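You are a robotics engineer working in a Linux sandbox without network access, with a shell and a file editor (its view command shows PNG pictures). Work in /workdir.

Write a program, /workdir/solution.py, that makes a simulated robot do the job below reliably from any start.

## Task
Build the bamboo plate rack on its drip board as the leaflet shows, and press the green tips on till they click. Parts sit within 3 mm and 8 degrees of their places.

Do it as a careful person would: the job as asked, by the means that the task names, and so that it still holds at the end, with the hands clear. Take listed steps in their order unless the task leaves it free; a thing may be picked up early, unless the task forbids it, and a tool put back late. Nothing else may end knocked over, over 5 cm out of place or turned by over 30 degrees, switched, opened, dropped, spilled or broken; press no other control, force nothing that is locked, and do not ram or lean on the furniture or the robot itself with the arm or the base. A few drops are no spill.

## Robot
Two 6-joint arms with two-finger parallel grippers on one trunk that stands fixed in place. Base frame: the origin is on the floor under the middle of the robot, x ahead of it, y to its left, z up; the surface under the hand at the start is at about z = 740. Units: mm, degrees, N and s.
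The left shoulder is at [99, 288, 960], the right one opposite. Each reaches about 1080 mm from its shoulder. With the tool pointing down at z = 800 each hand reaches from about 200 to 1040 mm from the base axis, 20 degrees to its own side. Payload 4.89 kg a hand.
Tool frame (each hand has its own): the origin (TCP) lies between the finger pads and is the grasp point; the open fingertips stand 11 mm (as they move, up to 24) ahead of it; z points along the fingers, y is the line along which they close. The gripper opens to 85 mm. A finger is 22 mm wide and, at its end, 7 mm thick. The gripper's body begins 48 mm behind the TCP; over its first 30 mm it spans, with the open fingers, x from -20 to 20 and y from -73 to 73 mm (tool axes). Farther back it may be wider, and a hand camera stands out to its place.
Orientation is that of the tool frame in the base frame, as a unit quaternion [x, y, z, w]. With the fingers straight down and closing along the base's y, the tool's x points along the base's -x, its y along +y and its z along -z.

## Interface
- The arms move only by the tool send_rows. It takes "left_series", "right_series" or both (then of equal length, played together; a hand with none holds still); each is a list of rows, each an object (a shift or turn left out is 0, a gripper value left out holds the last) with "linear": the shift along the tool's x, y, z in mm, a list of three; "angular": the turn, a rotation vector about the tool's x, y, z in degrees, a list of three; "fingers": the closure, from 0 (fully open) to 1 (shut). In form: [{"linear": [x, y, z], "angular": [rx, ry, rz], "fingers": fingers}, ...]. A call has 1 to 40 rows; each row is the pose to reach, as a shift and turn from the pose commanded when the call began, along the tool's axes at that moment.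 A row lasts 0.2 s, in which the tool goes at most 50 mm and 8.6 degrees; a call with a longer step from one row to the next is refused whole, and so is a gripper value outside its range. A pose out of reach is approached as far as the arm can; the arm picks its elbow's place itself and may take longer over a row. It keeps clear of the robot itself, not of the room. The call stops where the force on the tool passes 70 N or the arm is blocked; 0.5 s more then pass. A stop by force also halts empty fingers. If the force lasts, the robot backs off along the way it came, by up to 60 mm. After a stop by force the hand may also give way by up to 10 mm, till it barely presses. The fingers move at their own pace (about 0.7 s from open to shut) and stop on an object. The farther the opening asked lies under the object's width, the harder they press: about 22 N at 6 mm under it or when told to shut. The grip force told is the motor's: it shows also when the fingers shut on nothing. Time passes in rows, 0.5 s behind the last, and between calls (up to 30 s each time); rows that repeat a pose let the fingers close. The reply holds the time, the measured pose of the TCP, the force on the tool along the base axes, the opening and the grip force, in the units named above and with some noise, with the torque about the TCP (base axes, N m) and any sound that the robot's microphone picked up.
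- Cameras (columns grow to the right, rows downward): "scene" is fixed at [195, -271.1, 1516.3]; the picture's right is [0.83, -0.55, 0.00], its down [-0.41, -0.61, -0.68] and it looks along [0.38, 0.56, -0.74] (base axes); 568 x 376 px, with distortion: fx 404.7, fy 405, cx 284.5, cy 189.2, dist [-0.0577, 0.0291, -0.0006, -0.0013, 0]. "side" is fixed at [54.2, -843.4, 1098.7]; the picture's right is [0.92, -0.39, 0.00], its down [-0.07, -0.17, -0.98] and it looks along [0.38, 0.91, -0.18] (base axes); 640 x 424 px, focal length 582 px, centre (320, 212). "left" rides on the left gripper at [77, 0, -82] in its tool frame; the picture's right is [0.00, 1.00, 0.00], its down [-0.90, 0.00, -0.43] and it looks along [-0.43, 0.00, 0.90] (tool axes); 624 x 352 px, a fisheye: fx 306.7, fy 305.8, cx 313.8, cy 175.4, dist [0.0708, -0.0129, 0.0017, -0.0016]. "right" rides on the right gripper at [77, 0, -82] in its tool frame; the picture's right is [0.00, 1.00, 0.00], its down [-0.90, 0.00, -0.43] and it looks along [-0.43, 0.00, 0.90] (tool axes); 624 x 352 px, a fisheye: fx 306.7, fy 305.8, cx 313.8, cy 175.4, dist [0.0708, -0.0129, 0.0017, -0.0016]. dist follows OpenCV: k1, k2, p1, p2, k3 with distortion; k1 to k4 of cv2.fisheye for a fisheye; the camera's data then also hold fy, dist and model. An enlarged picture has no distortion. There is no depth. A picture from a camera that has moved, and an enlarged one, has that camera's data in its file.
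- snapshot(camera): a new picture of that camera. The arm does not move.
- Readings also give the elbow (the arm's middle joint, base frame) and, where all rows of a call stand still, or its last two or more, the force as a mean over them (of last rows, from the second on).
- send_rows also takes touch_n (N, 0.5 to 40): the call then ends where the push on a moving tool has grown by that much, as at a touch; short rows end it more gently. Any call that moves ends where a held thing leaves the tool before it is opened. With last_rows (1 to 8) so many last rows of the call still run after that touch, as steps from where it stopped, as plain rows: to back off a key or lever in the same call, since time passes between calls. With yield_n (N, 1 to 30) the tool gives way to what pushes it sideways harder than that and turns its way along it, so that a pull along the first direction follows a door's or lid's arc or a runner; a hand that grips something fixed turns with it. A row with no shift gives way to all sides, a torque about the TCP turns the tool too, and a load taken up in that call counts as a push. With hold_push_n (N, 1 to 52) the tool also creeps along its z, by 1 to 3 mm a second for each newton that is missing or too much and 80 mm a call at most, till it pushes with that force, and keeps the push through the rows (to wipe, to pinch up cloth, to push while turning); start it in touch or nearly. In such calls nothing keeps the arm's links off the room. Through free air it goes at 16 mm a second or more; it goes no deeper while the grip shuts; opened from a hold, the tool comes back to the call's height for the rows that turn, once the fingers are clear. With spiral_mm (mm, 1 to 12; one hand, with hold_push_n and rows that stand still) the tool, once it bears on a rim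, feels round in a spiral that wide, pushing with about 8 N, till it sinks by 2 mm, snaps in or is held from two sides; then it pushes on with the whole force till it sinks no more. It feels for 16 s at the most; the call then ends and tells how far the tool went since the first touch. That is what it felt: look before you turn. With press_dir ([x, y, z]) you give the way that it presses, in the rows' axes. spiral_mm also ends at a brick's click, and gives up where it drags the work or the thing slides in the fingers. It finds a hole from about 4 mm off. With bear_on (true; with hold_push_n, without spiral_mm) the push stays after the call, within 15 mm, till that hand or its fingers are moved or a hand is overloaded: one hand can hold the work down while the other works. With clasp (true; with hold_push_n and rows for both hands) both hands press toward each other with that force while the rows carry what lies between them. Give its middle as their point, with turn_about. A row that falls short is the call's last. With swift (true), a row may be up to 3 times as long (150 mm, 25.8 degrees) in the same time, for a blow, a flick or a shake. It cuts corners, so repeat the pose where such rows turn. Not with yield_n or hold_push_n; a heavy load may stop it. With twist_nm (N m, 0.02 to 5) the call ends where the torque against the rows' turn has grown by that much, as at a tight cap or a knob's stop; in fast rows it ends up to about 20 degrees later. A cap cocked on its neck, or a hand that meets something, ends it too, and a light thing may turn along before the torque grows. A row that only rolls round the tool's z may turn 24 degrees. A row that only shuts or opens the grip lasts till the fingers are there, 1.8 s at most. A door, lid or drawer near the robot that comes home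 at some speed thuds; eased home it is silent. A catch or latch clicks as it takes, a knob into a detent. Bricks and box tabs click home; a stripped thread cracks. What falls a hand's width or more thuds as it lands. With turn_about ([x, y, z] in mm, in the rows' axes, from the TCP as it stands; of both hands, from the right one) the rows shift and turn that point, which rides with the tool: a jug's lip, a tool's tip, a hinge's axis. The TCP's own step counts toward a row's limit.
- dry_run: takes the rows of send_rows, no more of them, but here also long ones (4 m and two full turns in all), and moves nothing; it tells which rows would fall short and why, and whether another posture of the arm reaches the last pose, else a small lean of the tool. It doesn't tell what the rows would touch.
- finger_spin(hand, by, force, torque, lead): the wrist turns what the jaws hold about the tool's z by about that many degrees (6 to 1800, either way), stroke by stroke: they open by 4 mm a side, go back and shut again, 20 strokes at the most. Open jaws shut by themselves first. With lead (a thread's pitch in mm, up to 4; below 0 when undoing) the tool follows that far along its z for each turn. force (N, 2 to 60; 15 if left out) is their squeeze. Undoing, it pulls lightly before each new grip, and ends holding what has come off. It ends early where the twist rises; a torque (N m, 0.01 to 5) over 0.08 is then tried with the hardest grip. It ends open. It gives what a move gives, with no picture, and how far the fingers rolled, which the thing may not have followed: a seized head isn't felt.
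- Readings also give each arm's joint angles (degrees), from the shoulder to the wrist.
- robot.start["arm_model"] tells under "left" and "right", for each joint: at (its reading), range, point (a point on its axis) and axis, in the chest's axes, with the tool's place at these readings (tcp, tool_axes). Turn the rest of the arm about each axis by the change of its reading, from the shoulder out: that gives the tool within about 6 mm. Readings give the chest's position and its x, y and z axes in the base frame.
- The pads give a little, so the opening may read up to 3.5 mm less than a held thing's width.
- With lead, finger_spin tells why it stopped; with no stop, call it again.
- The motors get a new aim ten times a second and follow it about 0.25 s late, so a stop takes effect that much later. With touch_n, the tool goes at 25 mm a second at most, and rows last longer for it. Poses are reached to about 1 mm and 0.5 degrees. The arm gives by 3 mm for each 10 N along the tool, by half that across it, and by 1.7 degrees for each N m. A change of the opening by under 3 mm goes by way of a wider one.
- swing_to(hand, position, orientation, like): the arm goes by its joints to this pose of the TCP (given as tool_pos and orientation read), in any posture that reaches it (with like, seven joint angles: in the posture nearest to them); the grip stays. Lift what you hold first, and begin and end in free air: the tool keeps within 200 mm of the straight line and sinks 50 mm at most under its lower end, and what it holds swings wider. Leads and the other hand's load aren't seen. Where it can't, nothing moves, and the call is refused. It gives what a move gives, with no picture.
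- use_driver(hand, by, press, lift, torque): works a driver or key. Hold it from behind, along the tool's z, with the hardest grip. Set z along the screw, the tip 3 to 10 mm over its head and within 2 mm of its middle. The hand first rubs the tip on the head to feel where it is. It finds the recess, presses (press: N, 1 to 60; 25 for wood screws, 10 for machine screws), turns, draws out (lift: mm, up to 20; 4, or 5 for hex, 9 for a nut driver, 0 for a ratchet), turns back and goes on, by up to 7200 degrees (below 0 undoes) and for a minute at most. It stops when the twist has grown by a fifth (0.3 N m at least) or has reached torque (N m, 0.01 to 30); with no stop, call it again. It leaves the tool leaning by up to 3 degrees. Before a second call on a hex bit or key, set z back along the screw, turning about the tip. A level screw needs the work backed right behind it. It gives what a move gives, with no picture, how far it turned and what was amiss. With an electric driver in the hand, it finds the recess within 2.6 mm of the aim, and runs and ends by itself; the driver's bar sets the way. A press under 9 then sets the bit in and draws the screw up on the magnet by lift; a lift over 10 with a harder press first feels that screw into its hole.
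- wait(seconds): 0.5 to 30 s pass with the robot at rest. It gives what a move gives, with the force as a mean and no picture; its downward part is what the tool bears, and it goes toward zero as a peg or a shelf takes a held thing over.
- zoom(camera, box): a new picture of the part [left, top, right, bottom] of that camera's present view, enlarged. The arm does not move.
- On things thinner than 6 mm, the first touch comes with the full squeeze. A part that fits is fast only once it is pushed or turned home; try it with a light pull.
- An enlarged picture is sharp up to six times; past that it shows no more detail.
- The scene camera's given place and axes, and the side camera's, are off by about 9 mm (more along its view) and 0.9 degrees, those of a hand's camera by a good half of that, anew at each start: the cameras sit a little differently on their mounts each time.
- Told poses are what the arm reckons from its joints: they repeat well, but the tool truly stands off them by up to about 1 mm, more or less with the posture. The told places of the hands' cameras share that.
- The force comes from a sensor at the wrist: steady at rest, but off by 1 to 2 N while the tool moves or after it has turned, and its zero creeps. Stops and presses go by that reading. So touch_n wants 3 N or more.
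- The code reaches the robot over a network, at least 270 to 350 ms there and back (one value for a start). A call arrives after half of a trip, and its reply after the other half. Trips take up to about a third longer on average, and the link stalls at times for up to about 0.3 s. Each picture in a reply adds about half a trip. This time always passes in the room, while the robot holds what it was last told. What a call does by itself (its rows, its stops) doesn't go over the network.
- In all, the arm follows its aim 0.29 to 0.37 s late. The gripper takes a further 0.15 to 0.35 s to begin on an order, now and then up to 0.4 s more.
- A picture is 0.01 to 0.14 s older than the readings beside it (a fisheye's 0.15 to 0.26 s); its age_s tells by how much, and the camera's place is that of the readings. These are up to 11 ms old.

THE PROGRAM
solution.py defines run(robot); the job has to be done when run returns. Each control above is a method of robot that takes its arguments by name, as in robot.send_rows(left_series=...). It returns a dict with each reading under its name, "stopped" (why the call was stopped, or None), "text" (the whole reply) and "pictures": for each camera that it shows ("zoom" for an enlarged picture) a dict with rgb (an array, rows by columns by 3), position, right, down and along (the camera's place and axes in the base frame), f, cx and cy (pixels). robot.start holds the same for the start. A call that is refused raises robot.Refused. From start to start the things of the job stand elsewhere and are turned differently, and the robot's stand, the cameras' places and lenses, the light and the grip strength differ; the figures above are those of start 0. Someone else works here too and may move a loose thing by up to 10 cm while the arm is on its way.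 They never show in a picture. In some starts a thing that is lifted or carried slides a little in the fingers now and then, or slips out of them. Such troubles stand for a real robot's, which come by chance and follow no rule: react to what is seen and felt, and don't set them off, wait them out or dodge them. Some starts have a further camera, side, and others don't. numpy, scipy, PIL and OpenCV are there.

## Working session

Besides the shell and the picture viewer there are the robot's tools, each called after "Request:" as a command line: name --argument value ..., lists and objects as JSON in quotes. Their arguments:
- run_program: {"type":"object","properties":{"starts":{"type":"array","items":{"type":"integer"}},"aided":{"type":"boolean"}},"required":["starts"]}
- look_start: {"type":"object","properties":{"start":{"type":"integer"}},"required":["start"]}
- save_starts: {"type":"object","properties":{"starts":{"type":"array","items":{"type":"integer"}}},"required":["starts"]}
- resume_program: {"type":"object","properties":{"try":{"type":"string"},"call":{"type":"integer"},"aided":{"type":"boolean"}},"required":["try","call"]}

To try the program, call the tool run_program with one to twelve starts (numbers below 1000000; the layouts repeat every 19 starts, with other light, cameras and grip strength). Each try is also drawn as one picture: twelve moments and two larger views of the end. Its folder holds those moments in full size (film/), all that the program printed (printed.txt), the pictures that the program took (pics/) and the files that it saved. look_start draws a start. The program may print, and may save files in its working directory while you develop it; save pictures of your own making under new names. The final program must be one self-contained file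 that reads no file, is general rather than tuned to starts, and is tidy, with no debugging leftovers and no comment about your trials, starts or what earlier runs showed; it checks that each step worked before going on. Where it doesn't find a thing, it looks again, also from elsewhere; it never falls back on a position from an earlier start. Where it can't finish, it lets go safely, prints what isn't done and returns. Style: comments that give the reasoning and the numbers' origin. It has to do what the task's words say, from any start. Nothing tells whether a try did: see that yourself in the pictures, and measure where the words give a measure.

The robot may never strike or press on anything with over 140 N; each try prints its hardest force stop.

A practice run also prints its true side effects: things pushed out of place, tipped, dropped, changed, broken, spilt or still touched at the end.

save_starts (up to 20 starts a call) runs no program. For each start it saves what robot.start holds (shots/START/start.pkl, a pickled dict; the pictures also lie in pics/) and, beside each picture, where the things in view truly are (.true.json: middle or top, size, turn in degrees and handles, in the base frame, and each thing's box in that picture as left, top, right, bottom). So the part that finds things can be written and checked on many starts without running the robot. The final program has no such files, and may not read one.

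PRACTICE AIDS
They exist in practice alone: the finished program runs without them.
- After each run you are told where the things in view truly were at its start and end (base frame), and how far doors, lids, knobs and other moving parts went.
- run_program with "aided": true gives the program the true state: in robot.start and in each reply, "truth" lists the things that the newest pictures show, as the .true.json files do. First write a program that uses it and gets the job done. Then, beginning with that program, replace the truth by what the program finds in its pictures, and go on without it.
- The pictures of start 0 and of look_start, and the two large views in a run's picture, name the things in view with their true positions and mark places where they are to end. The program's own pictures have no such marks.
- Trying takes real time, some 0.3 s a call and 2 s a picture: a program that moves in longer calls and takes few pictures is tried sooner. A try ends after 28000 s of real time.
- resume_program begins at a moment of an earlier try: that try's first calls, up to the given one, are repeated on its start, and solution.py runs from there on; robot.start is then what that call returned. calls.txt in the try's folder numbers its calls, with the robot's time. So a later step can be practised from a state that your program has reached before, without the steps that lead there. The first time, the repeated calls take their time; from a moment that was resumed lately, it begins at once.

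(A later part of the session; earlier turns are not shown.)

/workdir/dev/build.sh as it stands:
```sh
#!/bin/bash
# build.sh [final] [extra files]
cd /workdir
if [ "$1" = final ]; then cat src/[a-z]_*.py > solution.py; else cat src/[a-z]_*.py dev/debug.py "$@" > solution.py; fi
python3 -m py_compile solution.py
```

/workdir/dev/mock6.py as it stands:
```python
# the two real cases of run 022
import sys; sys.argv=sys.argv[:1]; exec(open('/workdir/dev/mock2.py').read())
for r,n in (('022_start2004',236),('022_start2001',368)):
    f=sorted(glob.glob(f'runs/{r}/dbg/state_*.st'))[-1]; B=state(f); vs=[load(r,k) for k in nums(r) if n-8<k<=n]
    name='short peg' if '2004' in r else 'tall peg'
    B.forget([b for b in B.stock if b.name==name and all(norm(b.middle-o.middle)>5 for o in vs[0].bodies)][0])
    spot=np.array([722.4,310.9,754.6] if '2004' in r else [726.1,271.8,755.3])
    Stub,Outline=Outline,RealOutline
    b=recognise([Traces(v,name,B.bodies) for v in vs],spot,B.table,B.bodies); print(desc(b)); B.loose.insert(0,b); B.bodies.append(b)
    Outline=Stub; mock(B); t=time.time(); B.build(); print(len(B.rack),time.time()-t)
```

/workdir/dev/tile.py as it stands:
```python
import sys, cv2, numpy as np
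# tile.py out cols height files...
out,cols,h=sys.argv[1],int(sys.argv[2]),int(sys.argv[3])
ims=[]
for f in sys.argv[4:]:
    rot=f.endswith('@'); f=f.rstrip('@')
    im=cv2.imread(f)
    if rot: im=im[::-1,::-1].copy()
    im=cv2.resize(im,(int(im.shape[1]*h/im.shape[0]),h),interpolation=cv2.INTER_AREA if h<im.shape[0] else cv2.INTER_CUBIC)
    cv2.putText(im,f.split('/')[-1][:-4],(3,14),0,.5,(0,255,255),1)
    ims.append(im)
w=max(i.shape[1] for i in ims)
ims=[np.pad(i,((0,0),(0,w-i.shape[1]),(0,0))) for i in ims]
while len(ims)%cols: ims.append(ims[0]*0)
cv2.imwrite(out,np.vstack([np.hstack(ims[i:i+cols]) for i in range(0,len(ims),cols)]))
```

```bash
cd /workdir && export OMP_NUM_THREADS=1 && pgrep -f t24b; tail -n +25 /tmp/reg/b.txt | cut -c1-170; pkill -f t24b; dev/build.sh && python3 dev/lint.py | grep -v "unused local"; cat dev/mock2.py | head -70; cat dev/mock3.py | head -40; cat dev/mock5.py | head -30
```

```text
10235
187 150 49.7,740.5|171.3 t0.2) -> cross bar(752.6,449.7,740.5|171.3 t0.1) ([753.0, 450.0, 750.0], 0, 0.7) (0.82, 0.92) 35s
171 109 509.9,740.5|-0.9 t0.3) -> cross bar(656.0,509.9,740.5|-0.9 t0.3) ([656.0, 510.0, 750.0], 0, 0.5) (0.67, 0.97) 50s
171 154 .1,758.8|-104.8 t38.0) -> long rail(748.6,355.1,758.8|75.2 t38.0) ([742.0, 357.0, 767.0], 38, 0.5) (0.55, 0.92) 54s
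171 253 02.6,750.9|-44.8 t0.1) -> short peg(564.5,102.6,750.9|130.6 t0.1) ([564.0, 103.0, 790.0], 0, 1.0) (0.8, 0.95) 6s
171 382 ,97.5,744.5|70.6 t0.1) -> tall peg(694.9,97.5,744.5|-82.4 t0.1) ([695.0, 98.0, 808.0], 0, 0.7) (0.57, 0.9) 7s
171 470 0.0,746.0|153.5 t89.8) -> tall peg(415.2,220.0,746.0|-27.5 t89.8) ([448.0, 276.0, 746.0], 90, 1.0) (0.83, 0.87) 5s
unused globals {'run'}
unused attrs []
undefined self attrs {'locate'}
2110 lines; >100: 55 >110: 0
# kinematic test: a part lies somewhere near the rack; can it be set in?
__name__='x'; exec(open('/workdir/dev/mock.py').read())
states=collections.defaultdict(list)
for f in sorted(glob.glob('runs/01[79]*/dbg/state_*.st')): states[int(os.path.basename(f)[6:8])].append(f)
def seat_for(B,n):
    g=lambda nm:[b for b in B.rack if b.name==nm]
    if n<10: r=g('long rail')[(n-4)//3]; x=38*((n-4)%3-1); return Seat('short peg',[r],lambda:r.at@shift(x,0,8),14)
    if n<14: r=g('long rail')[(n-10)//2]; x=76*((n-10)%2*2-1); return Seat('tall peg',[r],lambda:r.at@shift(x,0,2),20)
    if n<18: p=g('tall peg')[n-14]; return Seat('tip',[p],lambda:pose(carry(p.at,120*Z)),8)
    return Seat('spoon pot',[B.rack[1]],lambda:B.rack[1].at,9)
def case(seed):
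    r=np.random.default_rng(seed); n=int(r.integers(4,19)); f=states[n][r.integers(len(states[n]))]
    B=state(f); seat=seat_for(B,n); [B.forget(x) for x in [b for b in B.loose if b.name==seat.name][:1]]
    for b in [b for b in B.loose if b.name==seat.name and b not in B.stock]: B.forget(b)
    rest=[p for g in resting_poses(seat.name)[:1 if seat.name in TENON else 3] for p in g]
    def gap(b): return min(o.distance(carry(b.at,b.shape.skin(3))[carry(b.at,b.shape.skin(3))[:,2]>b.skin[:,2].min()+3]).min() for o in B.bodies)
    while True:
        xy=seat.locate()[:2,3]+r.normal(size=2)*70
        z=B.table+(10.8 if B.rack[0].distance(np.array([[*xy,B.table+5]]))[0]<0 else 0)
        if z>B.table and r.random()<.3 and seat.name in TENON: z+=22
        b=part(seat.name,pose((*xy,z),r.uniform(0,360)*Z)@rest[0 if seat.name in TENON else r.choice([0,1,2,1,3])])
        if z>B.table+30 and sum(o.distance(b.skin).min()<3 for o in B.rack if o.name in HOLES)<2: continue
        if gap(b)>.5 and B.in_work_area(b.middle): break
    if abs(b.at[2,2])<.5 and r.random()<.6:
        d=np.cross(Z,b.at[:3,2])*r.choice([-1,1])
        for k in range(40):
            c=part(b.name,pose(d)@b.at)
            if gap(c)<.3 or (z>B.table and B.rack[0].distance(np.array([[*c.middle[:2],B.table+5]]))[0]>0): break
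            b=c
    B.loose.insert(0,b); B.bodies.append(b)
    return B,seat,b
def top(B,b,title=''):
    im=np.full((300,330,3),255,np.uint8); c=B.rack[0].middle
    def px(p): return np.c_[165-(p[:,1]-c[1])*.7,150-(p[:,0]-c[0])*.7].astype(np.int32)
    w=px(carry(B.mat,[(0,325,0)]))[0,0]; cv2.line(im,(int(w),0),(int(w),400),(0,0,0),2)
    for o in B.bodies[1:]+[b]: cv2.polylines(im,[cv2.convexHull(px(o.skin))],True,(0,0,255) if o is b else (255,0,0) if o.name=='tall peg' else (90,90,90),1)
    cv2.putText(im,title,(5,290),0,.5,(0,0,255)); return im
for seed in (range(int(sys.argv[1]),int(sys.argv[2])) if len(sys.argv)==3 else map(int,sys.argv[1].split(',')) if len(sys.argv)==2 else ()):
    B,seat,b=case(seed); mock(B); t=time.time(); out=io.StringIO(); d=desc(b); n=[0]
    rec=B.recover
    def rc(m):
        rec(m); n[0]+='reach' in str(m)
        if n[0]: raise GiveUp('x')
    B.recover=rc
    with contextlib.redirect_stdout(out):
        try: B.install(seat); res='ok'
        except (GiveUp,Mishap) as e: res='FAIL'; cv2.imwrite(f'/tmp/fail_{seed}.png',top(B,b,f'{seed} {d}'))
    print(seed,res,d,f'{time.time()-t:.0f}s',dict(collections.Counter(l.replace('Trying again: ','') for l in out.getvalue().splitlines())) or '',flush=True)
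# kinematic test: a beam fell on its way, any way up
__name__='x'; import sys; av=sys.argv; sys.argv=av[:1]; exec(open('/workdir/dev/mock2.py').read())
def seat_b(B,n):
    _,ring,*pins=B.rack[:6]
    if n<2: pair=pins[2*n:2*n+2]; return Seat('cross bar', pair, lambda: pair[0].at @ shift(y=17) @ spin(Z, 90), 9)
    bars=B.rack[6:8]
    def loc(side):
        a,b=(carry(bar.at,(side*42,0,0)) for bar in bars); return pose((a+b)/2,heading(b-a)*Z)
    side=sorted((-1,1),key=lambda s:-loc(s)[0,3])[n-2]
    return Seat('long rail',bars,lambda:loc(side),20)
def case3(seed):
    r=np.random.default_rng(seed); n=int(r.integers(0,4)); f=states[n][r.integers(len(states[n]))]
    B=state(f); seat=seat_b(B,n); old=[b for b in B.loose if b.name==seat.name]; B.forget(old[0])
    for b in old[1:]: B.loose.remove(b)
    R=resting_poses(seat.name); rest=(R[0]+R[2])[r.integers(4)]
    while True:
        u=r.random(); xy=u*seat.locate()[:2,3]+(1-u)*old[0].at[:2,3]+r.normal(size=2)*35
        z=B.table+(10.8 if B.rack[0].distance(np.array([[*xy,B.table+5]]))[0]<0 else 0)
        b=part(seat.name,pose((*xy,z),r.uniform(0,360)*Z)@rest); s=carry(b.at,b.shape.skin(3)); s=s[s[:,2]>z+3]
        if min(o.distance(s).min() for o in B.bodies)>.5 and B.in_work_area(b.middle): break
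    B.loose.insert(0,b); B.bodies.append(b)
    return B,seat,b
for seed in (range(int(av[1]),int(av[2])) if len(av)==3 else map(int,av[1].split(',')) if len(av)==2 else ()):
    B,seat,b=case3(seed); mock(B); t=time.time(); out=io.StringIO(); d=desc(b); n=[0]; b0=part(b.name,b.at.copy())
    rec=B.recover
    def rc(m):
        rec(m)
        if 'reach' in str(m): raise GiveUp('x')
    B.recover=rc
    with contextlib.redirect_stdout(out):
        try: B.install(seat); res='ok'
        except (GiveUp,Mishap) as e: res='FAIL'; cv2.imwrite(f'/tmp/fail_{seed}.png',top(B,b0,f'{seed} {d}'))
    print(seed,res,d,f'{time.time()-t:.0f}s',dict(collections.Counter(l.replace('Trying again: ','') for l in out.getvalue().splitlines())) or '',flush=True)
# kinematic test on the real layouts, jittered
__name__='x'; import sys; av=sys.argv; sys.argv=av[:1]; exec(open('/workdir/dev/mock.py').read())
real={}
for f in sorted(glob.glob('/workdir/runs/0*/dbg/state_00_*.st')):
    try: B=state(f)
    except Exception: continue
    if not B.missing(): real[int(f.split('start')[1].split('/')[0])%19]=f
def case5(k,seed,mm):
    r=np.random.default_rng(seed*19+k); B=state(real[k])
    j=lambda b:pose(b.middle*(1,1,0))@pose((*r.normal(size=2)*mm,0),r.normal()*mm/2*Z)@pose(-b.middle*(1,1,0))
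    for g in [B.rack,B.stock,[B.bodies[1]]]+[[b] for b in B.loose if b not in B.stock]: move_bodies(g,j(g[0]))
    B.mat=B.bodies[0].at=B.mat@pose((*r.normal(size=2)*mm,0),r.normal()*.2*Z)
    return B
if len(av)>1:
  for k in (range(19) if av[1]=='all' else map(int,av[1].split(','))):
    if k not in real: print(k,'no state'); continue
    for seed in range(int(av[2]),int(av[3])):
        B=mock(case5(k,seed,float(av[4]))); t=time.time(); out=io.StringIO()
        with contextlib.redirect_stdout(out):
            try: B.build(); res='ok'
            except (GiveUp,Mishap) as e: res='FAIL '+str(e)
        print(k,seed,res,f'{time.time()-t:.0f}s',dict(collections.Counter(l.replace('Trying again: ','') for l in out.getvalue().splitlines())) or '',flush=True)
```

```bash
cd /workdir && export OMP_NUM_THREADS=1 && grep -n "install" dev/mock.py dev/debug.py | head; nohup python3 dev/mock5.py all 0 1 2 > /tmp/reg/m5.txt 2>&1 &
cd /workdir; export OMP_NUM_THREADS=1; nohup sh -c "python3 dev/mock6.py; python3 dev/mock3.py 0 20; python3 dev/mock2.py 0 30" > /tmp/reg/m2.txt 2>&1 &
sleep 560; cut -c1-200 /tmp/reg/m5.txt /tmp/reg/m2.txt
```

```text
dev/mock.py:66:    def install(seat):
dev/mock.py:74:    B.install=install
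0 0 ok 37s 
1 0 ok 116s {'drawn long rail': 1, 'put down long rail': 1}
2 0 ok 35s 
3 0 ok 36s {'put down tip': 1}
4 0 ok 33s {'put down cross bar': 1}
5 0 ok 43s {'put down cross bar': 2}
6 0 ok 43s 
7 0 ok 36s 
8 0 ok 45s 
9 0 ok 46s 
10 0 ok 37s 
11 0 ok 47s 
short peg(745.2,278.3,756.7|-145.6 t90.1)
back short peg
put down short peg
25 126.97630715370178
tall peg(759.2,194.0,791.2|98.6 t106.4)
back tall peg
put down tall peg
25 119.99972105026245
0 ok long rail(421.7,183.1,749.2|-31.4 t90.0) 24s {'put down long rail': 1}
1 ok cross bar(693.4,477.4,760.2|152.4 t180.0) 9s {'put down cross bar': 1}
2 ok long rail(572.4,385.2,739.9|-97.7 t0.0) 1s 
3 ok long rail(587.0,274.9,750.8|-9.6 t0.0) 1s 
4 ok long rail(617.1,277.7,772.7|165.6 t180.0) 25s {'put down long rail': 1}
5 ok long rail(649.8,313.6,751.0|177.5 t0.0) 1s 
6 ok cross bar(793.7,525.2,749.2|155.7 t90.0) 3s {'put down cross bar': 1}
7 ok long rail(463.9,202.3,749.2|168.5 t90.0) 19s {'put down long rail': 1}
8 ok long rail(692.0,291.7,750.3|172.4 t0.0) 1s 
9 ok cross bar(694.4,229.4,770.4|157.4 t180.0) 24s {'put down cross bar': 1}
10 ok long rail(574.8,236.5,748.9|-88.8 t90.0) 29s {'put down long rail': 1}
11 ok cross bar(799.4,531.0,759.5|-136.1 t180.0) 12s {'put down cross bar': 1}
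12 ok long rail(593.4,286.2,761.9|83.0 t180.0) 32s {'put down long rail': 1}
13 ok long rail(504.7,316.7,761.6|157.8 t180.0) 27s {'put down long rail': 1}
14 ok cross bar(653.6,424.2,748.6|-153.9 t90.0) 4s {'put down cross bar': 1}
15 ok long rail(533.5,369.3,748.5|83.4 t90.0) 25s {'put down long rail': 1}
16 ok long rail(541.9,339.2,761.6|-111.0 t180.0) 31s {'put down long rail': 1}
17 ok long rail(563.3,274.6,739.6|85.3 t0.0) 2s 
18 ok long rail(630.2,223.1,750.8|175.0 t0.0) 2s 
```

```bash
cd /workdir && sed -n 1,40p src/a_geom.py; sed -n '/^def support/,$p' src/b_vision.py | sed -n 1,12p; sleep 500; cut -c1-200 /tmp/reg/m5.txt | tail -n +13; tail -n +28 /tmp/reg/m2.txt | cut -c1-200
```

```text
"""Builds the bamboo plate rack on its drip board, in the leaflet's order.

The left hand does all the work. Its camera is calibrated first; then each part is found,
gripped, measured in the fingers, set over its measured place, felt home and checked.
Units are mm, degrees and N. A pose is a 4 x 4 matrix; a part's origin is the middle of its foot.
"""
import collections
import contextlib
import copy
import functools
import itertools

import cv2
import numpy as np
from numpy.linalg import inv, norm
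from scipy.optimize import least_squares
from scipy.spatial.transform import Rotation

X, Y, Z = np.eye(3)


# ---------------------------------------------------------------- poses

def pose(place=(0, 0, 0), turn=(0, 0, 0)):
    """A pose from a place and a rotation vector."""
    T = np.eye(4)
    T[:3, :3] = cv2.Rodrigues(np.radians(np.asarray(turn, float)))[0]
    T[:3, 3] = place
    return T


def shift(x=0.0, y=0.0, z=0.0):
    return pose((x, y, z))


def spin(axis, angle):
    return pose(turn=axis * angle)


def turn_of(T):
def support(traces, points, poses):
    """For each pose of a part's points, how well they lie on its traces: from -1 to 1."""
    return np.mean([each.at(carry_all(poses, points)).mean(1) for each in traces], axis=0)


def gaps(points, poses, bodies):
    """For each pose of a part's points, how far each lies outside all the bodies."""
    points = carry_all(poses, points)
    nearby = sorted(bodies, key=lambda body: body.distance(points[::50]).mean())[:6]
    return np.min([body.distance(points) for body in nearby], axis=0)


12 0 ok 40s 
13 0 ok 47s 
14 0 ok 39s 
15 0 ok 42s 
16 0 ok 40s 
17 0 ok 39s 
18 0 ok 45s {'put down cross bar': 1}
19 ok long rail(689.8,291.3,759.8|-30.1 t90.0) 25s {'put down long rail': 1}
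0 ok tip(619.2,436.4,739.6|5.9 t0.0) 42s {'back tall peg': 1, 'put down tip': 1}
1 ok tall peg(788.3,280.0,779.0|-135.5 t90.0) 6s 
2 ok tip(626.0,437.8,748.7|54.0 t90.0) 15s {'put down tip': 1}
3 ok tip(445.1,393.6,740.0|-150.4 t0.0) 17s {'put down tip': 1}
4 ok tip(731.1,411.3,748.4|29.1 t90.0) 17s {'put down tip': 1}
5 ok tip(689.9,288.9,758.9|-0.3 t90.0) 14s {'put down tip': 1}
6 ok tall peg(722.4,456.2,746.2|18.6 t90.0) 246s {'drawn tall peg': 2, 'put down tall peg': 1}
7 ok spoon pot(537.0,88.5,824.6|-102.5 t180.0) 60s {'put down spoon pot': 1}
8 ok tip(693.4,478.4,748.4|38.5 t90.0) 15s {'put down tip': 1}
```

```bash
cd /workdir && sleep 400; tail -n +38 /tmp/reg/m2.txt | cut -c1-200; pkill -f mock2; dev/build.sh final && grep -n -i "debug\|pickle\|open(\|truth\|DROP" solution.py; wc -l solution.py; mkdir -p dev/src_v8 && cp src/*.py dev/src_v8/
```

```text
1844:        and the arm drop out; gives the tool's pose for the part at home."""
2110 solution.py
```

Request:
run_program --starts '[3000,3001,3002,3003,3004,3005,3006,3007,3008,3009,3010,3011]'

```text
start 3000: the program ran to its end; ended at 918 s after 413 calls; force stops 0; side effects: none; picture: runs/025_start3000/film.png
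truly, at the start (base frame, mm): drip board middle [701.0, 211.0, 750.0], turned -93.0 degrees; cross bar middle [681.0, 481.0, 750.0], turned -151.0 degrees; long rail middle [492.0, 322.0, 751.0], turned -95.0 degrees; cross bar middle [522.0, 482.0, 750.0], turned 25.0 degrees; long rail middle [560.0, 203.0, 751.0], turned -103.0 degrees; short peg middle [558.0, 31.0, 790.0], turned -93.0 degrees; short peg middle [556.0, -13.0, 790.0], turned -93.0 degrees; short peg middle [602.0, 29.0, 790.0], turned -93.0 degrees; short peg middle [600.0, -15.0, 790.0], turned -93.0 degrees; short peg middle [646.0, 27.0, 790.0], turned -93.0 degrees; short peg middle [644.0, -17.0, 790.0], turned -93.0 degrees; tall peg middle [690.0, 25.0, 808.0], turned -93.0 degrees; tall peg middle [688.0, -19.0, 808.0], turned -93.0 degrees; tall peg middle [734.0, 23.0, 808.0], turned -93.0 degrees; tall peg middle [732.0, -21.0, 808.0], turned -93.0 degrees; spoon pot middle [377.0, 182.0, 783.0], turned -67.0 degrees
truly, at the end (base frame, mm): drip board middle [701.0, 211.0, 750.0], turned -93.0 degrees; cross bar middle [706.0, 323.0, 761.0], turned 178.0 degrees; long rail middle [660.0, 248.0, 762.0], turned -93.0 degrees; cross bar middle [699.0, 171.0, 761.0], turned -2.0 degrees; long rail middle [744.0, 245.0, 762.0], turned -93.0 degrees; short peg middle [746.0, 283.0, 799.0], turned -93.0 degrees; short peg middle [744.0, 245.0, 799.0], turned -93.0 degrees; short peg middle [742.0, 207.0, 799.0], turned -93.0 degrees; short peg middle [662.0, 287.0, 799.0], turned -67.0 degrees; short peg middle [660.0, 248.0, 799.0], turned -107.0 degrees; short peg middle [658.0, 211.0, 799.0], turned -77.0 degrees; tall peg middle [747.0, 321.0, 817.0], turned -92.0 degrees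; tall peg middle [740.0, 170.0, 817.0], turned -92.0 degrees; tall peg middle [663.0, 324.0, 817.0], turned -92.0 degrees; tall peg middle [657.0, 172.0, 817.0], turned -93.0 degrees; spoon pot middle [696.0, 110.0, 793.0], turned -70.0 degrees
Trying again: stopped in row 13 (left hand): the held thing left the tool; the commanded pose is now the measured one
The rack is built.

start 3001: the program ran to its end; ended at 989 s after 426 calls; force stops 0; side effects: none; picture: runs/025_start3001/film.png
truly, at the start (base frame, mm): drip board middle [680.0, 212.0, 750.0], turned -87.0 degrees; cross bar middle [661.0, 411.0, 750.0], turned 23.0 degrees; long rail middle [386.0, 261.0, 751.0], turned 35.0 degrees; cross bar middle [786.0, 463.0, 750.0], turned 88.0 degrees; long rail middle [538.0, 253.0, 751.0], turned -74.0 degrees; short peg middle [609.0, 35.0, 790.0], turned -91.0 degrees; short peg middle [608.0, -9.0, 790.0], turned -91.0 degrees; short peg middle [653.0, 35.0, 790.0], turned -91.0 degrees; short peg middle [652.0, -9.0, 790.0], turned -91.0 degrees; short peg middle [697.0, 34.0, 790.0], turned -91.0 degrees; short peg middle [696.0, -10.0, 790.0], turned -91.0 degrees; tall peg middle [741.0, 33.0, 808.0], turned -91.0 degrees; tall peg middle [740.0, -11.0, 808.0], turned -91.0 degrees; tall peg middle [785.0, 33.0, 808.0], turned -91.0 degrees; tall peg middle [784.0, -11.0, 808.0], turned -91.0 degrees; spoon pot middle [496.0, 419.0, 783.0], turned -14.0 degrees
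truly, at the end (base frame, mm): drip board middle [680.0, 212.0, 750.0], turned -87.0 degrees; cross bar middle [683.0, 172.0, 761.0], turned 3.0 degrees; long rail middle [637.0, 246.0, 762.0], turned 93.0 degrees; cross bar middle [675.0, 324.0, 761.0], turned -177.0 degrees; long rail middle [721.0, 250.0, 762.0], turned -87.0 degrees; short peg middle [719.0, 288.0, 799.0], turned -87.0 degrees; short peg middle [721.0, 250.0, 799.0], turned -102.0 degrees; short peg middle [722.0, 212.0, 799.0], turned -87.0 degrees; short peg middle [635.0, 284.0, 799.0], turned -87.0 degrees; short peg middle [637.0, 246.0, 799.0], turned -102.0 degrees; short peg middle [639.0, 208.0, 799.0], turned -75.0 degrees; tall peg middle [717.0, 326.0, 817.0], turned -87.0 degrees; tall peg middle [724.0, 175.0, 817.0], turned -87.0 degrees; tall peg middle [633.0, 322.0, 817.0], turned -87.0 degrees; tall peg middle [641.0, 170.0, 817.0], turned -88.0 degrees; spoon pot middle [685.0, 111.0, 793.0], turned -24.0 degrees
Trying again: the long rail is not where it was
Trying again: the spoon pot did not go home
The rack is built.

start 3002: the program ran to its end; ended at 965 s after 420 calls; force stops 0; side effects: none; picture: runs/025_start3002/film.png
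truly, at the start (base frame, mm): drip board middle [689.0, 334.0, 750.0], turned -105.0 degrees; cross bar middle [644.0, 606.0, 750.0], turned -13.0 degrees; long rail middle [439.0, 288.0, 751.0], turned -170.0 degrees; cross bar middle [544.0, 523.0, 750.0], turned 0.0 degrees; long rail middle [440.0, 99.0, 751.0], turned -145.0 degrees; short peg middle [566.0, 147.0, 790.0], turned -92.0 degrees; short peg middle [564.0, 103.0, 790.0], turned -92.0 degrees; short peg middle [610.0, 146.0, 790.0], turned -92.0 degrees; short peg middle [608.0, 102.0, 790.0], turned -92.0 degrees; short peg middle [654.0, 144.0, 790.0], turned -92.0 degrees; short peg middle [652.0, 100.0, 790.0], turned -92.0 degrees; tall peg middle [698.0, 142.0, 808.0], turned -92.0 degrees; tall peg middle [696.0, 98.0, 808.0], turned -92.0 degrees; tall peg middle [742.0, 141.0, 808.0], turned -92.0 degrees; tall peg middle [740.0, 97.0, 808.0], turned -92.0 degrees; spoon pot middle [431.0, 478.0, 783.0], turned 94.0 degrees
truly, at the end (base frame, mm): drip board middle [689.0, 334.0, 750.0], turned -105.0 degrees; cross bar middle [718.0, 442.0, 761.0], turned -15.0 degrees; long rail middle [658.0, 380.0, 762.0], turned -105.0 degrees; cross bar middle [679.0, 296.0, 761.0], turned -15.0 degrees; long rail middle [739.0, 358.0, 762.0], turned -105.0 degrees; short peg middle [749.0, 395.0, 799.0], turned -90.0 degrees; short peg middle [739.0, 358.0, 799.0], turned 34.0 degrees; short peg middle [729.0, 322.0, 799.0], turned -77.0 degrees; short peg middle [667.0, 416.0, 799.0], turned -90.0 degrees; short peg middle [657.0, 380.0, 799.0], turned -119.0 degrees; short peg middle [648.0, 343.0, 799.0], turned -60.0 degrees; tall peg middle [758.0, 431.0, 817.0], turned -90.0 degrees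; tall peg middle [719.0, 285.0, 817.0], turned -90.0 degrees; tall peg middle [678.0, 453.0, 817.0], turned -90.0 degrees; tall peg middle [638.0, 306.0, 817.0], turned -90.0 degrees; spoon pot middle [663.0, 236.0, 793.0], turned 124.0 degrees
Trying again: stopped in row 16 (left hand): the held thing left the tool; the commanded pose is now the measured one
The rack is built.

start 3003: the program ran to its end; ended at 1103 s after 441 calls; force stops 0; side effects: none; picture: runs/025_start3003/film.png
truly, at the start (base frame, mm): drip board middle [743.0, 240.0, 750.0], turned -87.0 degrees; cross bar middle [760.0, 463.0, 750.0], turned 105.0 degrees; long rail middle [711.0, -68.0, 751.0], turned 172.0 degrees; cross bar middle [407.0, 407.0, 750.0], turned 171.0 degrees; long rail middle [602.0, 208.0, 751.0], turned -93.0 degrees; short peg middle [587.0, 38.0, 790.0], turned -92.0 degrees; short peg middle [586.0, -6.0, 790.0], turned -92.0 degrees; short peg middle [631.0, 36.0, 790.0], turned -92.0 degrees; short peg middle [630.0, -8.0, 790.0], turned -92.0 degrees; short peg middle [675.0, 34.0, 790.0], turned -92.0 degrees; short peg middle [674.0, -10.0, 790.0], turned -92.0 degrees; tall peg middle [719.0, 33.0, 808.0], turned -92.0 degrees; tall peg middle [718.0, -11.0, 808.0], turned -92.0 degrees; tall peg middle [763.0, 31.0, 808.0], turned -92.0 degrees; tall peg middle [762.0, -13.0, 808.0], turned -92.0 degrees; spoon pot middle [517.0, 341.0, 783.0], turned 177.0 degrees
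truly, at the end (base frame, mm): drip board middle [743.0, 240.0, 750.0], turned -87.0 degrees; cross bar middle [738.0, 352.0, 761.0], turned -177.0 degrees; long rail middle [699.0, 274.0, 762.0], turned -87.0 degrees; cross bar middle [745.0, 200.0, 761.0], turned -177.0 degrees; long rail middle [783.0, 278.0, 762.0], turned -87.0 degrees; short peg middle [782.0, 316.0, 799.0], turned -87.0 degrees; short peg middle [783.0, 279.0, 799.0], turned -87.0 degrees; short peg middle [785.0, 240.0, 799.0], turned -87.0 degrees; short peg middle [697.0, 312.0, 799.0], turned -87.0 degrees; short peg middle [699.0, 274.0, 799.0], turned -102.0 degrees; short peg middle [701.0, 236.0, 799.0], turned -132.0 degrees; tall peg middle [780.0, 354.0, 817.0], turned -87.0 degrees; tall peg middle [787.0, 202.0, 817.0], turned -87.0 degrees; tall peg middle [696.0, 350.0, 817.0], turned -87.0 degrees; tall peg middle [703.0, 198.0, 817.0], turned -87.0 degrees; spoon pot middle [748.0, 139.0, 793.0], turned 150.0 degrees
Trying again: the cross bar is not where it was
The rack is built.

start 3004: the program ran to its end; ended at 927 s after 408 calls; force stops 0; side effects: none; picture: runs/025_start3004/film.png
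truly, at the start (base frame, mm): drip board middle [698.0, 232.0, 750.0], turned -90.0 degrees; cross bar middle [430.0, 477.0, 750.0], turned 15.0 degrees; long rail middle [575.0, 231.0, 751.0], turned -80.0 degrees; cross bar middle [729.0, 438.0, 750.0], turned 150.0 degrees; long rail middle [814.0, 150.0, 751.0], turned -86.0 degrees; short peg middle [592.0, 47.0, 790.0], turned -94.0 degrees; short peg middle [589.0, 3.0, 790.0], turned -94.0 degrees; short peg middle [636.0, 44.0, 790.0], turned -94.0 degrees; short peg middle [633.0, 0.0, 790.0], turned -94.0 degrees; short peg middle [680.0, 41.0, 790.0], turned -94.0 degrees; short peg middle [677.0, -3.0, 790.0], turned -94.0 degrees; tall peg middle [724.0, 38.0, 808.0], turned -94.0 degrees; tall peg middle [721.0, -5.0, 808.0], turned -94.0 degrees; tall peg middle [768.0, 36.0, 808.0], turned -94.0 degrees; tall peg middle [765.0, -8.0, 808.0], turned -94.0 degrees; spoon pot middle [607.0, 443.0, 783.0], turned 63.0 degrees
truly, at the end (base frame, mm): drip board middle [698.0, 232.0, 750.0], turned -90.0 degrees; cross bar middle [698.0, 344.0, 761.0], turned 0.0 degrees; long rail middle [739.0, 268.0, 762.0], turned -90.0 degrees; cross bar middle [697.0, 192.0, 761.0], turned -180.0 degrees; long rail middle [655.0, 268.0, 762.0], turned -90.0 degrees; short peg middle [739.0, 306.0, 799.0], turned -90.0 degrees; short peg middle [739.0, 269.0, 799.0], turned -90.0 degrees; short peg middle [739.0, 231.0, 799.0], turned -90.0 degrees; short peg middle [656.0, 306.0, 799.0], turned -90.0 degrees; short peg middle [655.0, 268.0, 799.0], turned -104.0 degrees; short peg middle [656.0, 230.0, 799.0], turned -135.0 degrees; tall peg middle [739.0, 344.0, 817.0], turned -90.0 degrees; tall peg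 middle [739.0, 193.0, 817.0], turned -90.0 degrees; tall peg middle [656.0, 344.0, 817.0], turned -90.0 degrees; tall peg middle [655.0, 192.0, 817.0], turned -90.0 degrees; spoon pot middle [697.0, 131.0, 793.0], turned 63.0 degrees
Trying again: the tip is not where it was
The rack is built.

start 3005: the program ran to its end; ended at 966 s after 420 calls; force stops 0; side effects: none; picture: runs/025_start3005/film.png
truly, at the start (base frame, mm): drip board middle [660.0, 252.0, 750.0], turned -93.0 degrees; cross bar middle [733.0, 476.0, 750.0], turned 160.0 degrees; long rail middle [388.0, 183.0, 751.0], turned 142.0 degrees; cross bar middle [779.0, 309.0, 750.0], turned 85.0 degrees; long rail middle [537.0, 239.0, 751.0], turned -84.0 degrees; short peg middle [554.0, 77.0, 790.0], turned -90.0 degrees; short peg middle [554.0, 33.0, 790.0], turned -90.0 degrees; short peg middle [598.0, 78.0, 790.0], turned -90.0 degrees; short peg middle [598.0, 34.0, 790.0], turned -90.0 degrees; short peg middle [641.0, 78.0, 790.0], turned -90.0 degrees; short peg middle [642.0, 34.0, 790.0], turned -90.0 degrees; tall peg middle [685.0, 78.0, 808.0], turned -90.0 degrees; tall peg middle [686.0, 34.0, 808.0], turned -90.0 degrees; tall peg middle [729.0, 78.0, 808.0], turned -90.0 degrees; tall peg middle [730.0, 34.0, 808.0], turned -90.0 degrees; spoon pot middle [486.0, 405.0, 783.0], turned 105.0 degrees
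truly, at the end (base frame, mm): drip board middle [660.0, 252.0, 750.0], turned -93.0 degrees; cross bar middle [658.0, 211.0, 761.0], turned 177.0 degrees; long rail middle [621.0, 289.0, 762.0], turned 87.0 degrees; cross bar middle [667.0, 363.0, 761.0], turned 177.0 degrees; long rail middle [705.0, 285.0, 762.0], turned -93.0 degrees; short peg middle [707.0, 322.0, 799.0], turned -93.0 degrees; short peg middle [705.0, 284.0, 799.0], turned -93.0 degrees; short peg middle [703.0, 247.0, 799.0], turned -94.0 degrees; short peg middle [623.0, 327.0, 799.0], turned -93.0 degrees; short peg middle [621.0, 289.0, 799.0], turned -107.0 degrees; short peg middle [618.0, 251.0, 799.0], turned -48.0 degrees; tall peg middle [709.0, 361.0, 817.0], turned -93.0 degrees; tall peg middle [700.0, 209.0, 817.0], turned -94.0 degrees; tall peg middle [625.0, 365.0, 817.0], turned -154.0 degrees; tall peg middle [616.0, 213.0, 817.0], turned -93.0 degrees; spoon pot middle [654.0, 150.0, 793.0], turned 102.0 degrees
The rack is built.

start 3006: the program ran to its end; ended at 976 s after 437 calls; force stops 0; side effects: none; picture: runs/025_start3006/film.png
truly, at the start (base frame, mm): drip board middle [777.0, 325.0, 750.0], turned -88.0 degrees; cross bar middle [804.0, 510.0, 750.0], turned -5.0 degrees; long rail middle [521.0, 332.0, 751.0], turned 22.0 degrees; cross bar middle [974.0, 576.0, 750.0], turned 177.0 degrees; long rail middle [543.0, 477.0, 751.0], turned -5.0 degrees; short peg middle [679.0, 154.0, 790.0], turned -90.0 degrees; short peg middle [679.0, 110.0, 790.0], turned -90.0 degrees; short peg middle [723.0, 155.0, 790.0], turned -90.0 degrees; short peg middle [723.0, 111.0, 790.0], turned -90.0 degrees; short peg middle [767.0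, 155.0, 790.0], turned -90.0 degrees; short peg middle [767.0, 111.0, 790.0], turned -90.0 degrees; tall peg middle [811.0, 155.0, 808.0], turned -90.0 degrees; tall peg middle [811.0, 111.0, 808.0], turned -90.0 degrees; tall peg middle [855.0, 155.0, 808.0], turned -90.0 degrees; tall peg middle [855.0, 111.0, 808.0], turned -90.0 degrees; spoon pot middle [604.0, 568.0, 783.0], turned 128.0 degrees
truly, at the end (base frame, mm): drip board middle [777.0, 325.0, 750.0], turned -88.0 degrees; cross bar middle [774.0, 437.0, 761.0], turned 2.0 degrees; long rail middle [734.0, 359.0, 762.0], turned 92.0 degrees; cross bar middle [779.0, 285.0, 761.0], turned -178.0 degrees; long rail middle [818.0, 362.0, 762.0], turned -88.0 degrees; short peg middle [817.0, 401.0, 799.0], turned -88.0 degrees; short peg middle [818.0, 363.0, 799.0], turned -88.0 degrees; short peg middle [819.0, 324.0, 799.0], turned -104.0 degrees; short peg middle [733.0, 397.0, 799.0], turned -88.0 degrees; short peg middle [734.0, 359.0, 799.0], turned -103.0 degrees; short peg middle [735.0, 321.0, 799.0], turned -134.0 degrees; tall peg middle [816.0, 438.0, 817.0], turned -88.0 degrees; tall peg middle [821.0, 286.0, 817.0], turned -88.0 degrees; tall peg middle [732.0, 436.0, 817.0], turned -88.0 degrees; tall peg middle [736.0, 283.0, 817.0], turned -88.0 degrees; spoon pot middle [781.0, 225.0, 793.0], turned 134.0 degrees
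Trying again: the spoon pot is not where it was
The rack is built.

start 3007: the program ran to its end; ended at 887 s after 393 calls; force stops 0; side effects: none; picture: runs/025_start3007/film.png
truly, at the start (base frame, mm): drip board middle [687.0, 263.0, 750.0], turned -94.0 degrees; cross bar middle [485.0, 441.0, 750.0], turned -54.0 degrees; long rail middle [436.0, -32.0, 751.0], turned 81.0 degrees; cross bar middle [747.0, 483.0, 750.0], turned 143.0 degrees; long rail middle [544.0, 247.0, 751.0], turned -90.0 degrees; short peg middle [569.0, 82.0, 790.0], turned -90.0 degrees; short peg middle [569.0, 38.0, 790.0], turned -90.0 degrees; short peg middle [613.0, 82.0, 790.0], turned -90.0 degrees; short peg middle [613.0, 38.0, 790.0], turned -90.0 degrees; short peg middle [657.0, 82.0, 790.0], turned -90.0 degrees; short peg middle [657.0, 38.0, 790.0], turned -90.0 degrees; tall peg middle [701.0, 82.0, 808.0], turned -90.0 degrees; tall peg middle [701.0, 38.0, 808.0], turned -90.0 degrees; tall peg middle [745.0, 82.0, 808.0], turned -90.0 degrees; tall peg middle [745.0, 38.0, 808.0], turned -90.0 degrees; spoon pot middle [465.0, 258.0, 783.0], turned -37.0 degrees
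truly, at the end (base frame, mm): drip board middle [687.0, 263.0, 750.0], turned -94.0 degrees; cross bar middle [694.0, 374.0, 761.0], turned -3.0 degrees; long rail middle [647.0, 301.0, 762.0], turned 86.0 degrees; cross bar middle [684.0, 223.0, 761.0], turned 177.0 degrees; long rail middle [731.0, 296.0, 762.0], turned -94.0 degrees; short peg middle [734.0, 334.0, 799.0], turned -94.0 degrees; short peg middle [731.0, 296.0, 799.0], turned -94.0 degrees; short peg middle [728.0, 258.0, 799.0], turned -94.0 degrees; short peg middle [650.0, 338.0, 799.0], turned -94.0 degrees; short peg middle [647.0, 300.0, 799.0], turned -107.0 degrees; short peg middle [645.0, 263.0, 799.0], turned -49.0 degrees; tall peg middle [736.0, 371.0, 817.0], turned 100.0 degrees; tall peg middle [725.0, 220.0, 817.0], turned -94.0 degrees; tall peg middle [653.0, 377.0, 817.0], turned -94.0 degrees; tall peg middle [642.0, 225.0, 817.0], turned -94.0 degrees; spoon pot middle [680.0, 162.0, 793.0], turned -11.0 degrees
The rack is built.

start 3008: the program ran to its end; ended at 899 s after 397 calls; force stops 0; side effects: none; picture: runs/025_start3008/film.png
truly, at the start (base frame, mm): drip board middle [713.0, 264.0, 750.0], turned -89.0 degrees; cross bar middle [707.0, 437.0, 750.0], turned 7.0 degrees; long rail middle [559.0, 306.0, 751.0], turned -90.0 degrees; cross bar middle [915.0, 499.0, 750.0], turned 143.0 degrees; long rail middle [477.0, 372.0, 751.0], turned 101.0 degrees; short peg middle [638.0, 82.0, 790.0], turned -103.0 degrees; short peg middle [628.0, 39.0, 790.0], turned -103.0 degrees; short peg middle [680.0, 72.0, 790.0], turned -103.0 degrees; short peg middle [670.0, 29.0, 790.0], turned -103.0 degrees; short peg middle [723.0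, 62.0, 790.0], turned -103.0 degrees; short peg middle [713.0, 19.0, 790.0], turned -103.0 degrees; tall peg middle [766.0, 52.0, 808.0], turned -103.0 degrees; tall peg middle [756.0, 9.0, 808.0], turned -103.0 degrees; tall peg middle [809.0, 42.0, 808.0], turned -103.0 degrees; tall peg middle [799.0, -1.0, 808.0], turned -103.0 degrees; spoon pot middle [618.0, 524.0, 783.0], turned 43.0 degrees
truly, at the end (base frame, mm): drip board middle [713.0, 264.0, 750.0], turned -89.0 degrees; cross bar middle [711.0, 377.0, 761.0], turned 1.0 degrees; long rail middle [755.0, 302.0, 762.0], turned -89.0 degrees; cross bar middle [714.0, 225.0, 761.0], turned -179.0 degrees; long rail middle [671.0, 300.0, 762.0], turned 91.0 degrees; short peg middle [754.0, 340.0, 799.0], turned -103.0 degrees; short peg middle [754.0, 302.0, 799.0], turned -104.0 degrees; short peg middle [755.0, 264.0, 799.0], turned -103.0 degrees; short peg middle [669.0, 338.0, 799.0], turned -103.0 degrees; short peg middle [671.0, 300.0, 799.0], turned -102.0 degrees; short peg middle [672.0, 262.0, 799.0], turned -133.0 degrees; tall peg middle [753.0, 378.0, 817.0], turned -104.0 degrees; tall peg middle [756.0, 226.0, 817.0], turned -103.0 degrees; tall peg middle [668.0, 376.0, 817.0], turned -84.0 degrees; tall peg middle [672.0, 224.0, 817.0], turned -103.0 degrees; spoon pot middle [716.0, 163.0, 793.0], turned 43.0 degrees
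The rack is built.

start 3009: the program ran to its end; ended at 908 s after 395 calls; force stops 0; side effects: none; picture: runs/025_start3009/film.png
truly, at the start (base frame, mm): drip board middle [747.0, 278.0, 750.0], turned -91.0 degrees; cross bar middle [632.0, 434.0, 750.0], turned -82.0 degrees; long rail middle [447.0, 357.0, 751.0], turned 125.0 degrees; cross bar middle [771.0, 472.0, 750.0], turned -10.0 degrees; long rail middle [515.0, 210.0, 751.0], turned -17.0 degrees; short peg middle [658.0, 79.0, 790.0], turned -85.0 degrees; short peg middle [661.0, 35.0, 790.0], turned -85.0 degrees; short peg middle [702.0, 83.0, 790.0], turned -85.0 degrees; short peg middle [705.0, 39.0, 790.0], turned -85.0 degrees; short peg middle [745.0, 87.0, 790.0], turned -85.0 degrees; short peg middle [749.0, 43.0, 790.0], turned -85.0 degrees; tall peg middle [789.0, 91.0, 808.0], turned -85.0 degrees; tall peg middle [793.0, 47.0, 808.0], turned -85.0 degrees; tall peg middle [833.0, 94.0, 808.0], turned -85.0 degrees; tall peg middle [837.0, 50.0, 808.0], turned -85.0 degrees; spoon pot middle [761.0, 577.0, 783.0], turned 4.0 degrees
truly, at the end (base frame, mm): drip board middle [747.0, 278.0, 750.0], turned -91.0 degrees; cross bar middle [748.0, 391.0, 761.0], turned -1.0 degrees; long rail middle [705.0, 316.0, 762.0], turned 89.0 degrees; cross bar middle [746.0, 239.0, 761.0], turned -1.0 degrees; long rail middle [789.0, 314.0, 762.0], turned -91.0 degrees; short peg middle [790.0, 352.0, 799.0], turned -91.0 degrees; short peg middle [789.0, 314.0, 799.0], turned -91.0 degrees; short peg middle [788.0, 276.0, 799.0], turned -91.0 degrees; short peg middle [706.0, 354.0, 799.0], turned -92.0 degrees; short peg middle [705.0, 316.0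, 799.0], turned -106.0 degrees; short peg middle [704.0, 277.0, 799.0], turned -47.0 degrees; tall peg middle [791.0, 390.0, 817.0], turned -91.0 degrees; tall peg middle [788.0, 238.0, 817.0], turned -91.0 degrees; tall peg middle [707.0, 392.0, 817.0], turned -91.0 degrees; tall peg middle [704.0, 240.0, 817.0], turned -90.0 degrees; spoon pot middle [745.0, 178.0, 793.0], turned -10.0 degrees
The rack is built.

start 3010: the program ran to its end; ended at 936 s after 418 calls; force stops 0; side effects: none; picture: runs/025_start3010/film.png
truly, at the start (base frame, mm): drip board middle [670.0, 280.0, 750.0], turned -90.0 degrees; cross bar middle [705.0, 487.0, 750.0], turned -173.0 degrees; long rail middle [421.0, 284.0, 751.0], turned -47.0 degrees; cross bar middle [448.0, 519.0, 750.0], turned 159.0 degrees; long rail middle [533.0, 341.0, 751.0], turned -98.0 degrees; short peg middle [602.0, 102.0, 790.0], turned -91.0 degrees; short peg middle [601.0, 58.0, 790.0], turned -91.0 degrees; short peg middle [646.0, 101.0, 790.0], turned -91.0 degrees; short peg middle [645.0, 57.0, 790.0], turned -91.0 degrees; short peg middle [690.0, 100.0, 790.0], turned -91.0 degrees; short peg middle [689.0, 56.0, 790.0], turned -91.0 degrees; tall peg middle [734.0, 100.0, 808.0], turned -91.0 degrees; tall peg middle [733.0, 56.0, 808.0], turned -91.0 degrees; tall peg middle [778.0, 99.0, 808.0], turned -91.0 degrees; tall peg middle [777.0, 55.0, 808.0], turned -91.0 degrees; spoon pot middle [450.0, 431.0, 783.0], turned 38.0 degrees
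truly, at the end (base frame, mm): drip board middle [670.0, 280.0, 750.0], turned -90.0 degrees; cross bar middle [670.0, 240.0, 761.0], turned 180.0 degrees; long rail middle [628.0, 316.0, 762.0], turned -90.0 degrees; cross bar middle [670.0, 392.0, 761.0], turned 180.0 degrees; long rail middle [712.0, 316.0, 762.0], turned -90.0 degrees; short peg middle [712.0, 354.0, 799.0], turned -91.0 degrees; short peg middle [712.0, 316.0, 799.0], turned -90.0 degrees; short peg middle [712.0, 278.0, 799.0], turned -90.0 degrees; short peg middle [628.0, 354.0, 799.0], turned -90.0 degrees; short peg middle [628.0, 316.0, 799.0], turned -105.0 degrees; short peg middle [628.0, 278.0, 799.0], turned -135.0 degrees; tall peg middle [712.0, 393.0, 817.0], turned -90.0 degrees; tall peg middle [712.0, 240.0, 817.0], turned -90.0 degrees; tall peg middle [628.0, 393.0, 817.0], turned -91.0 degrees; tall peg middle [627.0, 241.0, 817.0], turned -90.0 degrees; spoon pot middle [670.0, 180.0, 793.0], turned 53.0 degrees
The rack is built.

start 3011: the program ran to its end; ended at 916 s after 390 calls; force stops 0; side effects: none; picture: runs/025_start3011/film.png
truly, at the start (base frame, mm): drip board middle [713.0, 246.0, 750.0], turned -93.0 degrees; cross bar middle [695.0, 472.0, 750.0], turned -48.0 degrees; long rail middle [426.0, 436.0, 751.0], turned 74.0 degrees; cross bar middle [580.0, 466.0, 750.0], turned -83.0 degrees; long rail middle [557.0, 282.0, 751.0], turned -99.0 degrees; short peg middle [541.0, 66.0, 790.0], turned -103.0 degrees; short peg middle [531.0, 23.0, 790.0], turned -103.0 degrees; short peg middle [584.0, 56.0, 790.0], turned -103.0 degrees; short peg middle [574.0, 14.0, 790.0], turned -103.0 degrees; short peg middle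 [626.0, 47.0, 790.0], turned -103.0 degrees; short peg middle [617.0, 4.0, 790.0], turned -103.0 degrees; tall peg middle [669.0, 37.0, 808.0], turned -103.0 degrees; tall peg middle [659.0, -6.0, 808.0], turned -103.0 degrees; tall peg middle [712.0, 27.0, 808.0], turned -103.0 degrees; tall peg middle [702.0, -16.0, 808.0], turned -103.0 degrees; spoon pot middle [400.0, 175.0, 783.0], turned 165.0 degrees
truly, at the end (base frame, mm): drip board middle [713.0, 246.0, 750.0], turned -93.0 degrees; cross bar middle [718.0, 358.0, 761.0], turned -2.0 degrees; long rail middle [672.0, 284.0, 762.0], turned 87.0 degrees; cross bar middle [711.0, 206.0, 761.0], turned -2.0 degrees; long rail middle [756.0, 281.0, 762.0], turned -93.0 degrees; short peg middle [758.0, 319.0, 799.0], turned -108.0 degrees; short peg middle [756.0, 281.0, 799.0], turned -108.0 degrees; short peg middle [754.0, 243.0, 799.0], turned -109.0 degrees; short peg middle [674.0, 322.0, 799.0], turned -106.0 degrees; short peg middle [672.0, 284.0, 799.0], turned -106.0 degrees; short peg middle [670.0, 246.0, 799.0], turned -78.0 degrees; tall peg middle [760.0, 357.0, 817.0], turned -107.0 degrees; tall peg middle [753.0, 205.0, 817.0], turned -107.0 degrees; tall peg middle [676.0, 359.0, 817.0], turned -107.0 degrees; tall peg middle [668.0, 207.0, 817.0], turned -108.0 degrees; spoon pot middle [708.0, 146.0, 793.0], turned -168.0 degrees
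The rack is built.
```

```bash
cd /workdir; ls runs/025_start3000 runs/025_start3000/film; python3 dev/tile.py /tmp/ends.png 3 400 $(for r in runs/025*; do ls $r/film/11*; done); head -5 runs/025_start3000/calls.txt | cut -c1-250; for r in runs/025*; do echo $r $(grep -c -i snap $r/calls.txt); done; cat dev/ends.py | head -30
```

```text
runs/025_start3000:
calls.txt
film
film.png
pics
printed.txt
solution.py

runs/025_start3000/film:
00_0s.png
01_38s.png
02_71s.png
03_110s.png
04_138s.png
05_196s.png
06_277s.png
07_383s.png
08_477s.png
09_666s.png
10_791s.png
11_918s.png
1 2.6 s send_rows
2 5.3 s send_rows
3 6.6 s wait
4 6.9 s zoom
5 12.5 s send_rows
runs/025_start3000 0
runs/025_start3001 0
runs/025_start3002 0
runs/025_start3003 0
runs/025_start3004 0
runs/025_start3005 0
runs/025_start3006 0
runs/025_start3007 0
runs/025_start3008 0
runs/025_start3009 0
runs/025_start3010 0
runs/025_start3011 0
# ends.py RUNPREFIX : crops of the last moment round the rack
import sys,glob,cv2,numpy as np
ims=[]
for r in sorted(glob.glob(f'/workdir/runs/{sys.argv[1]}_*')):
    im=cv2.imread(sorted(glob.glob(r+'/film/*.png'))[-1]); h,w=im.shape[:2]
    hsv=cv2.cvtColor(im,cv2.COLOR_BGR2HSV); m=(hsv[...,0]>45)&(hsv[...,0]<80)&(hsv[...,1]>110)&(hsv[...,2]>40); m[:,int(w*.8):]=0
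    ys,xs=np.nonzero(m); cx,cy=int(np.percentile(xs,10)+np.percentile(xs,90))//2-10,int(np.median(ys))-15
    x0,y0=np.clip(cx-80,0,w-160),np.clip(cy-62,0,h-124); c=cv2.resize(im[y0:y0+124,x0:x0+160],None,fx=2.2,fy=2.2,interpolation=cv2.INTER_CUBIC)
    cv2.putText(c,r.split('start')[1],(4,16),0,.6,(0,255,255),2); ims.append(c)
while len(ims)%4: ims.append(ims[0]*0)
cv2.imwrite('/tmp/ends.png',np.vstack([np.hstack(ims[i:i+4]) for i in range(0,len(ims),4)]))
```

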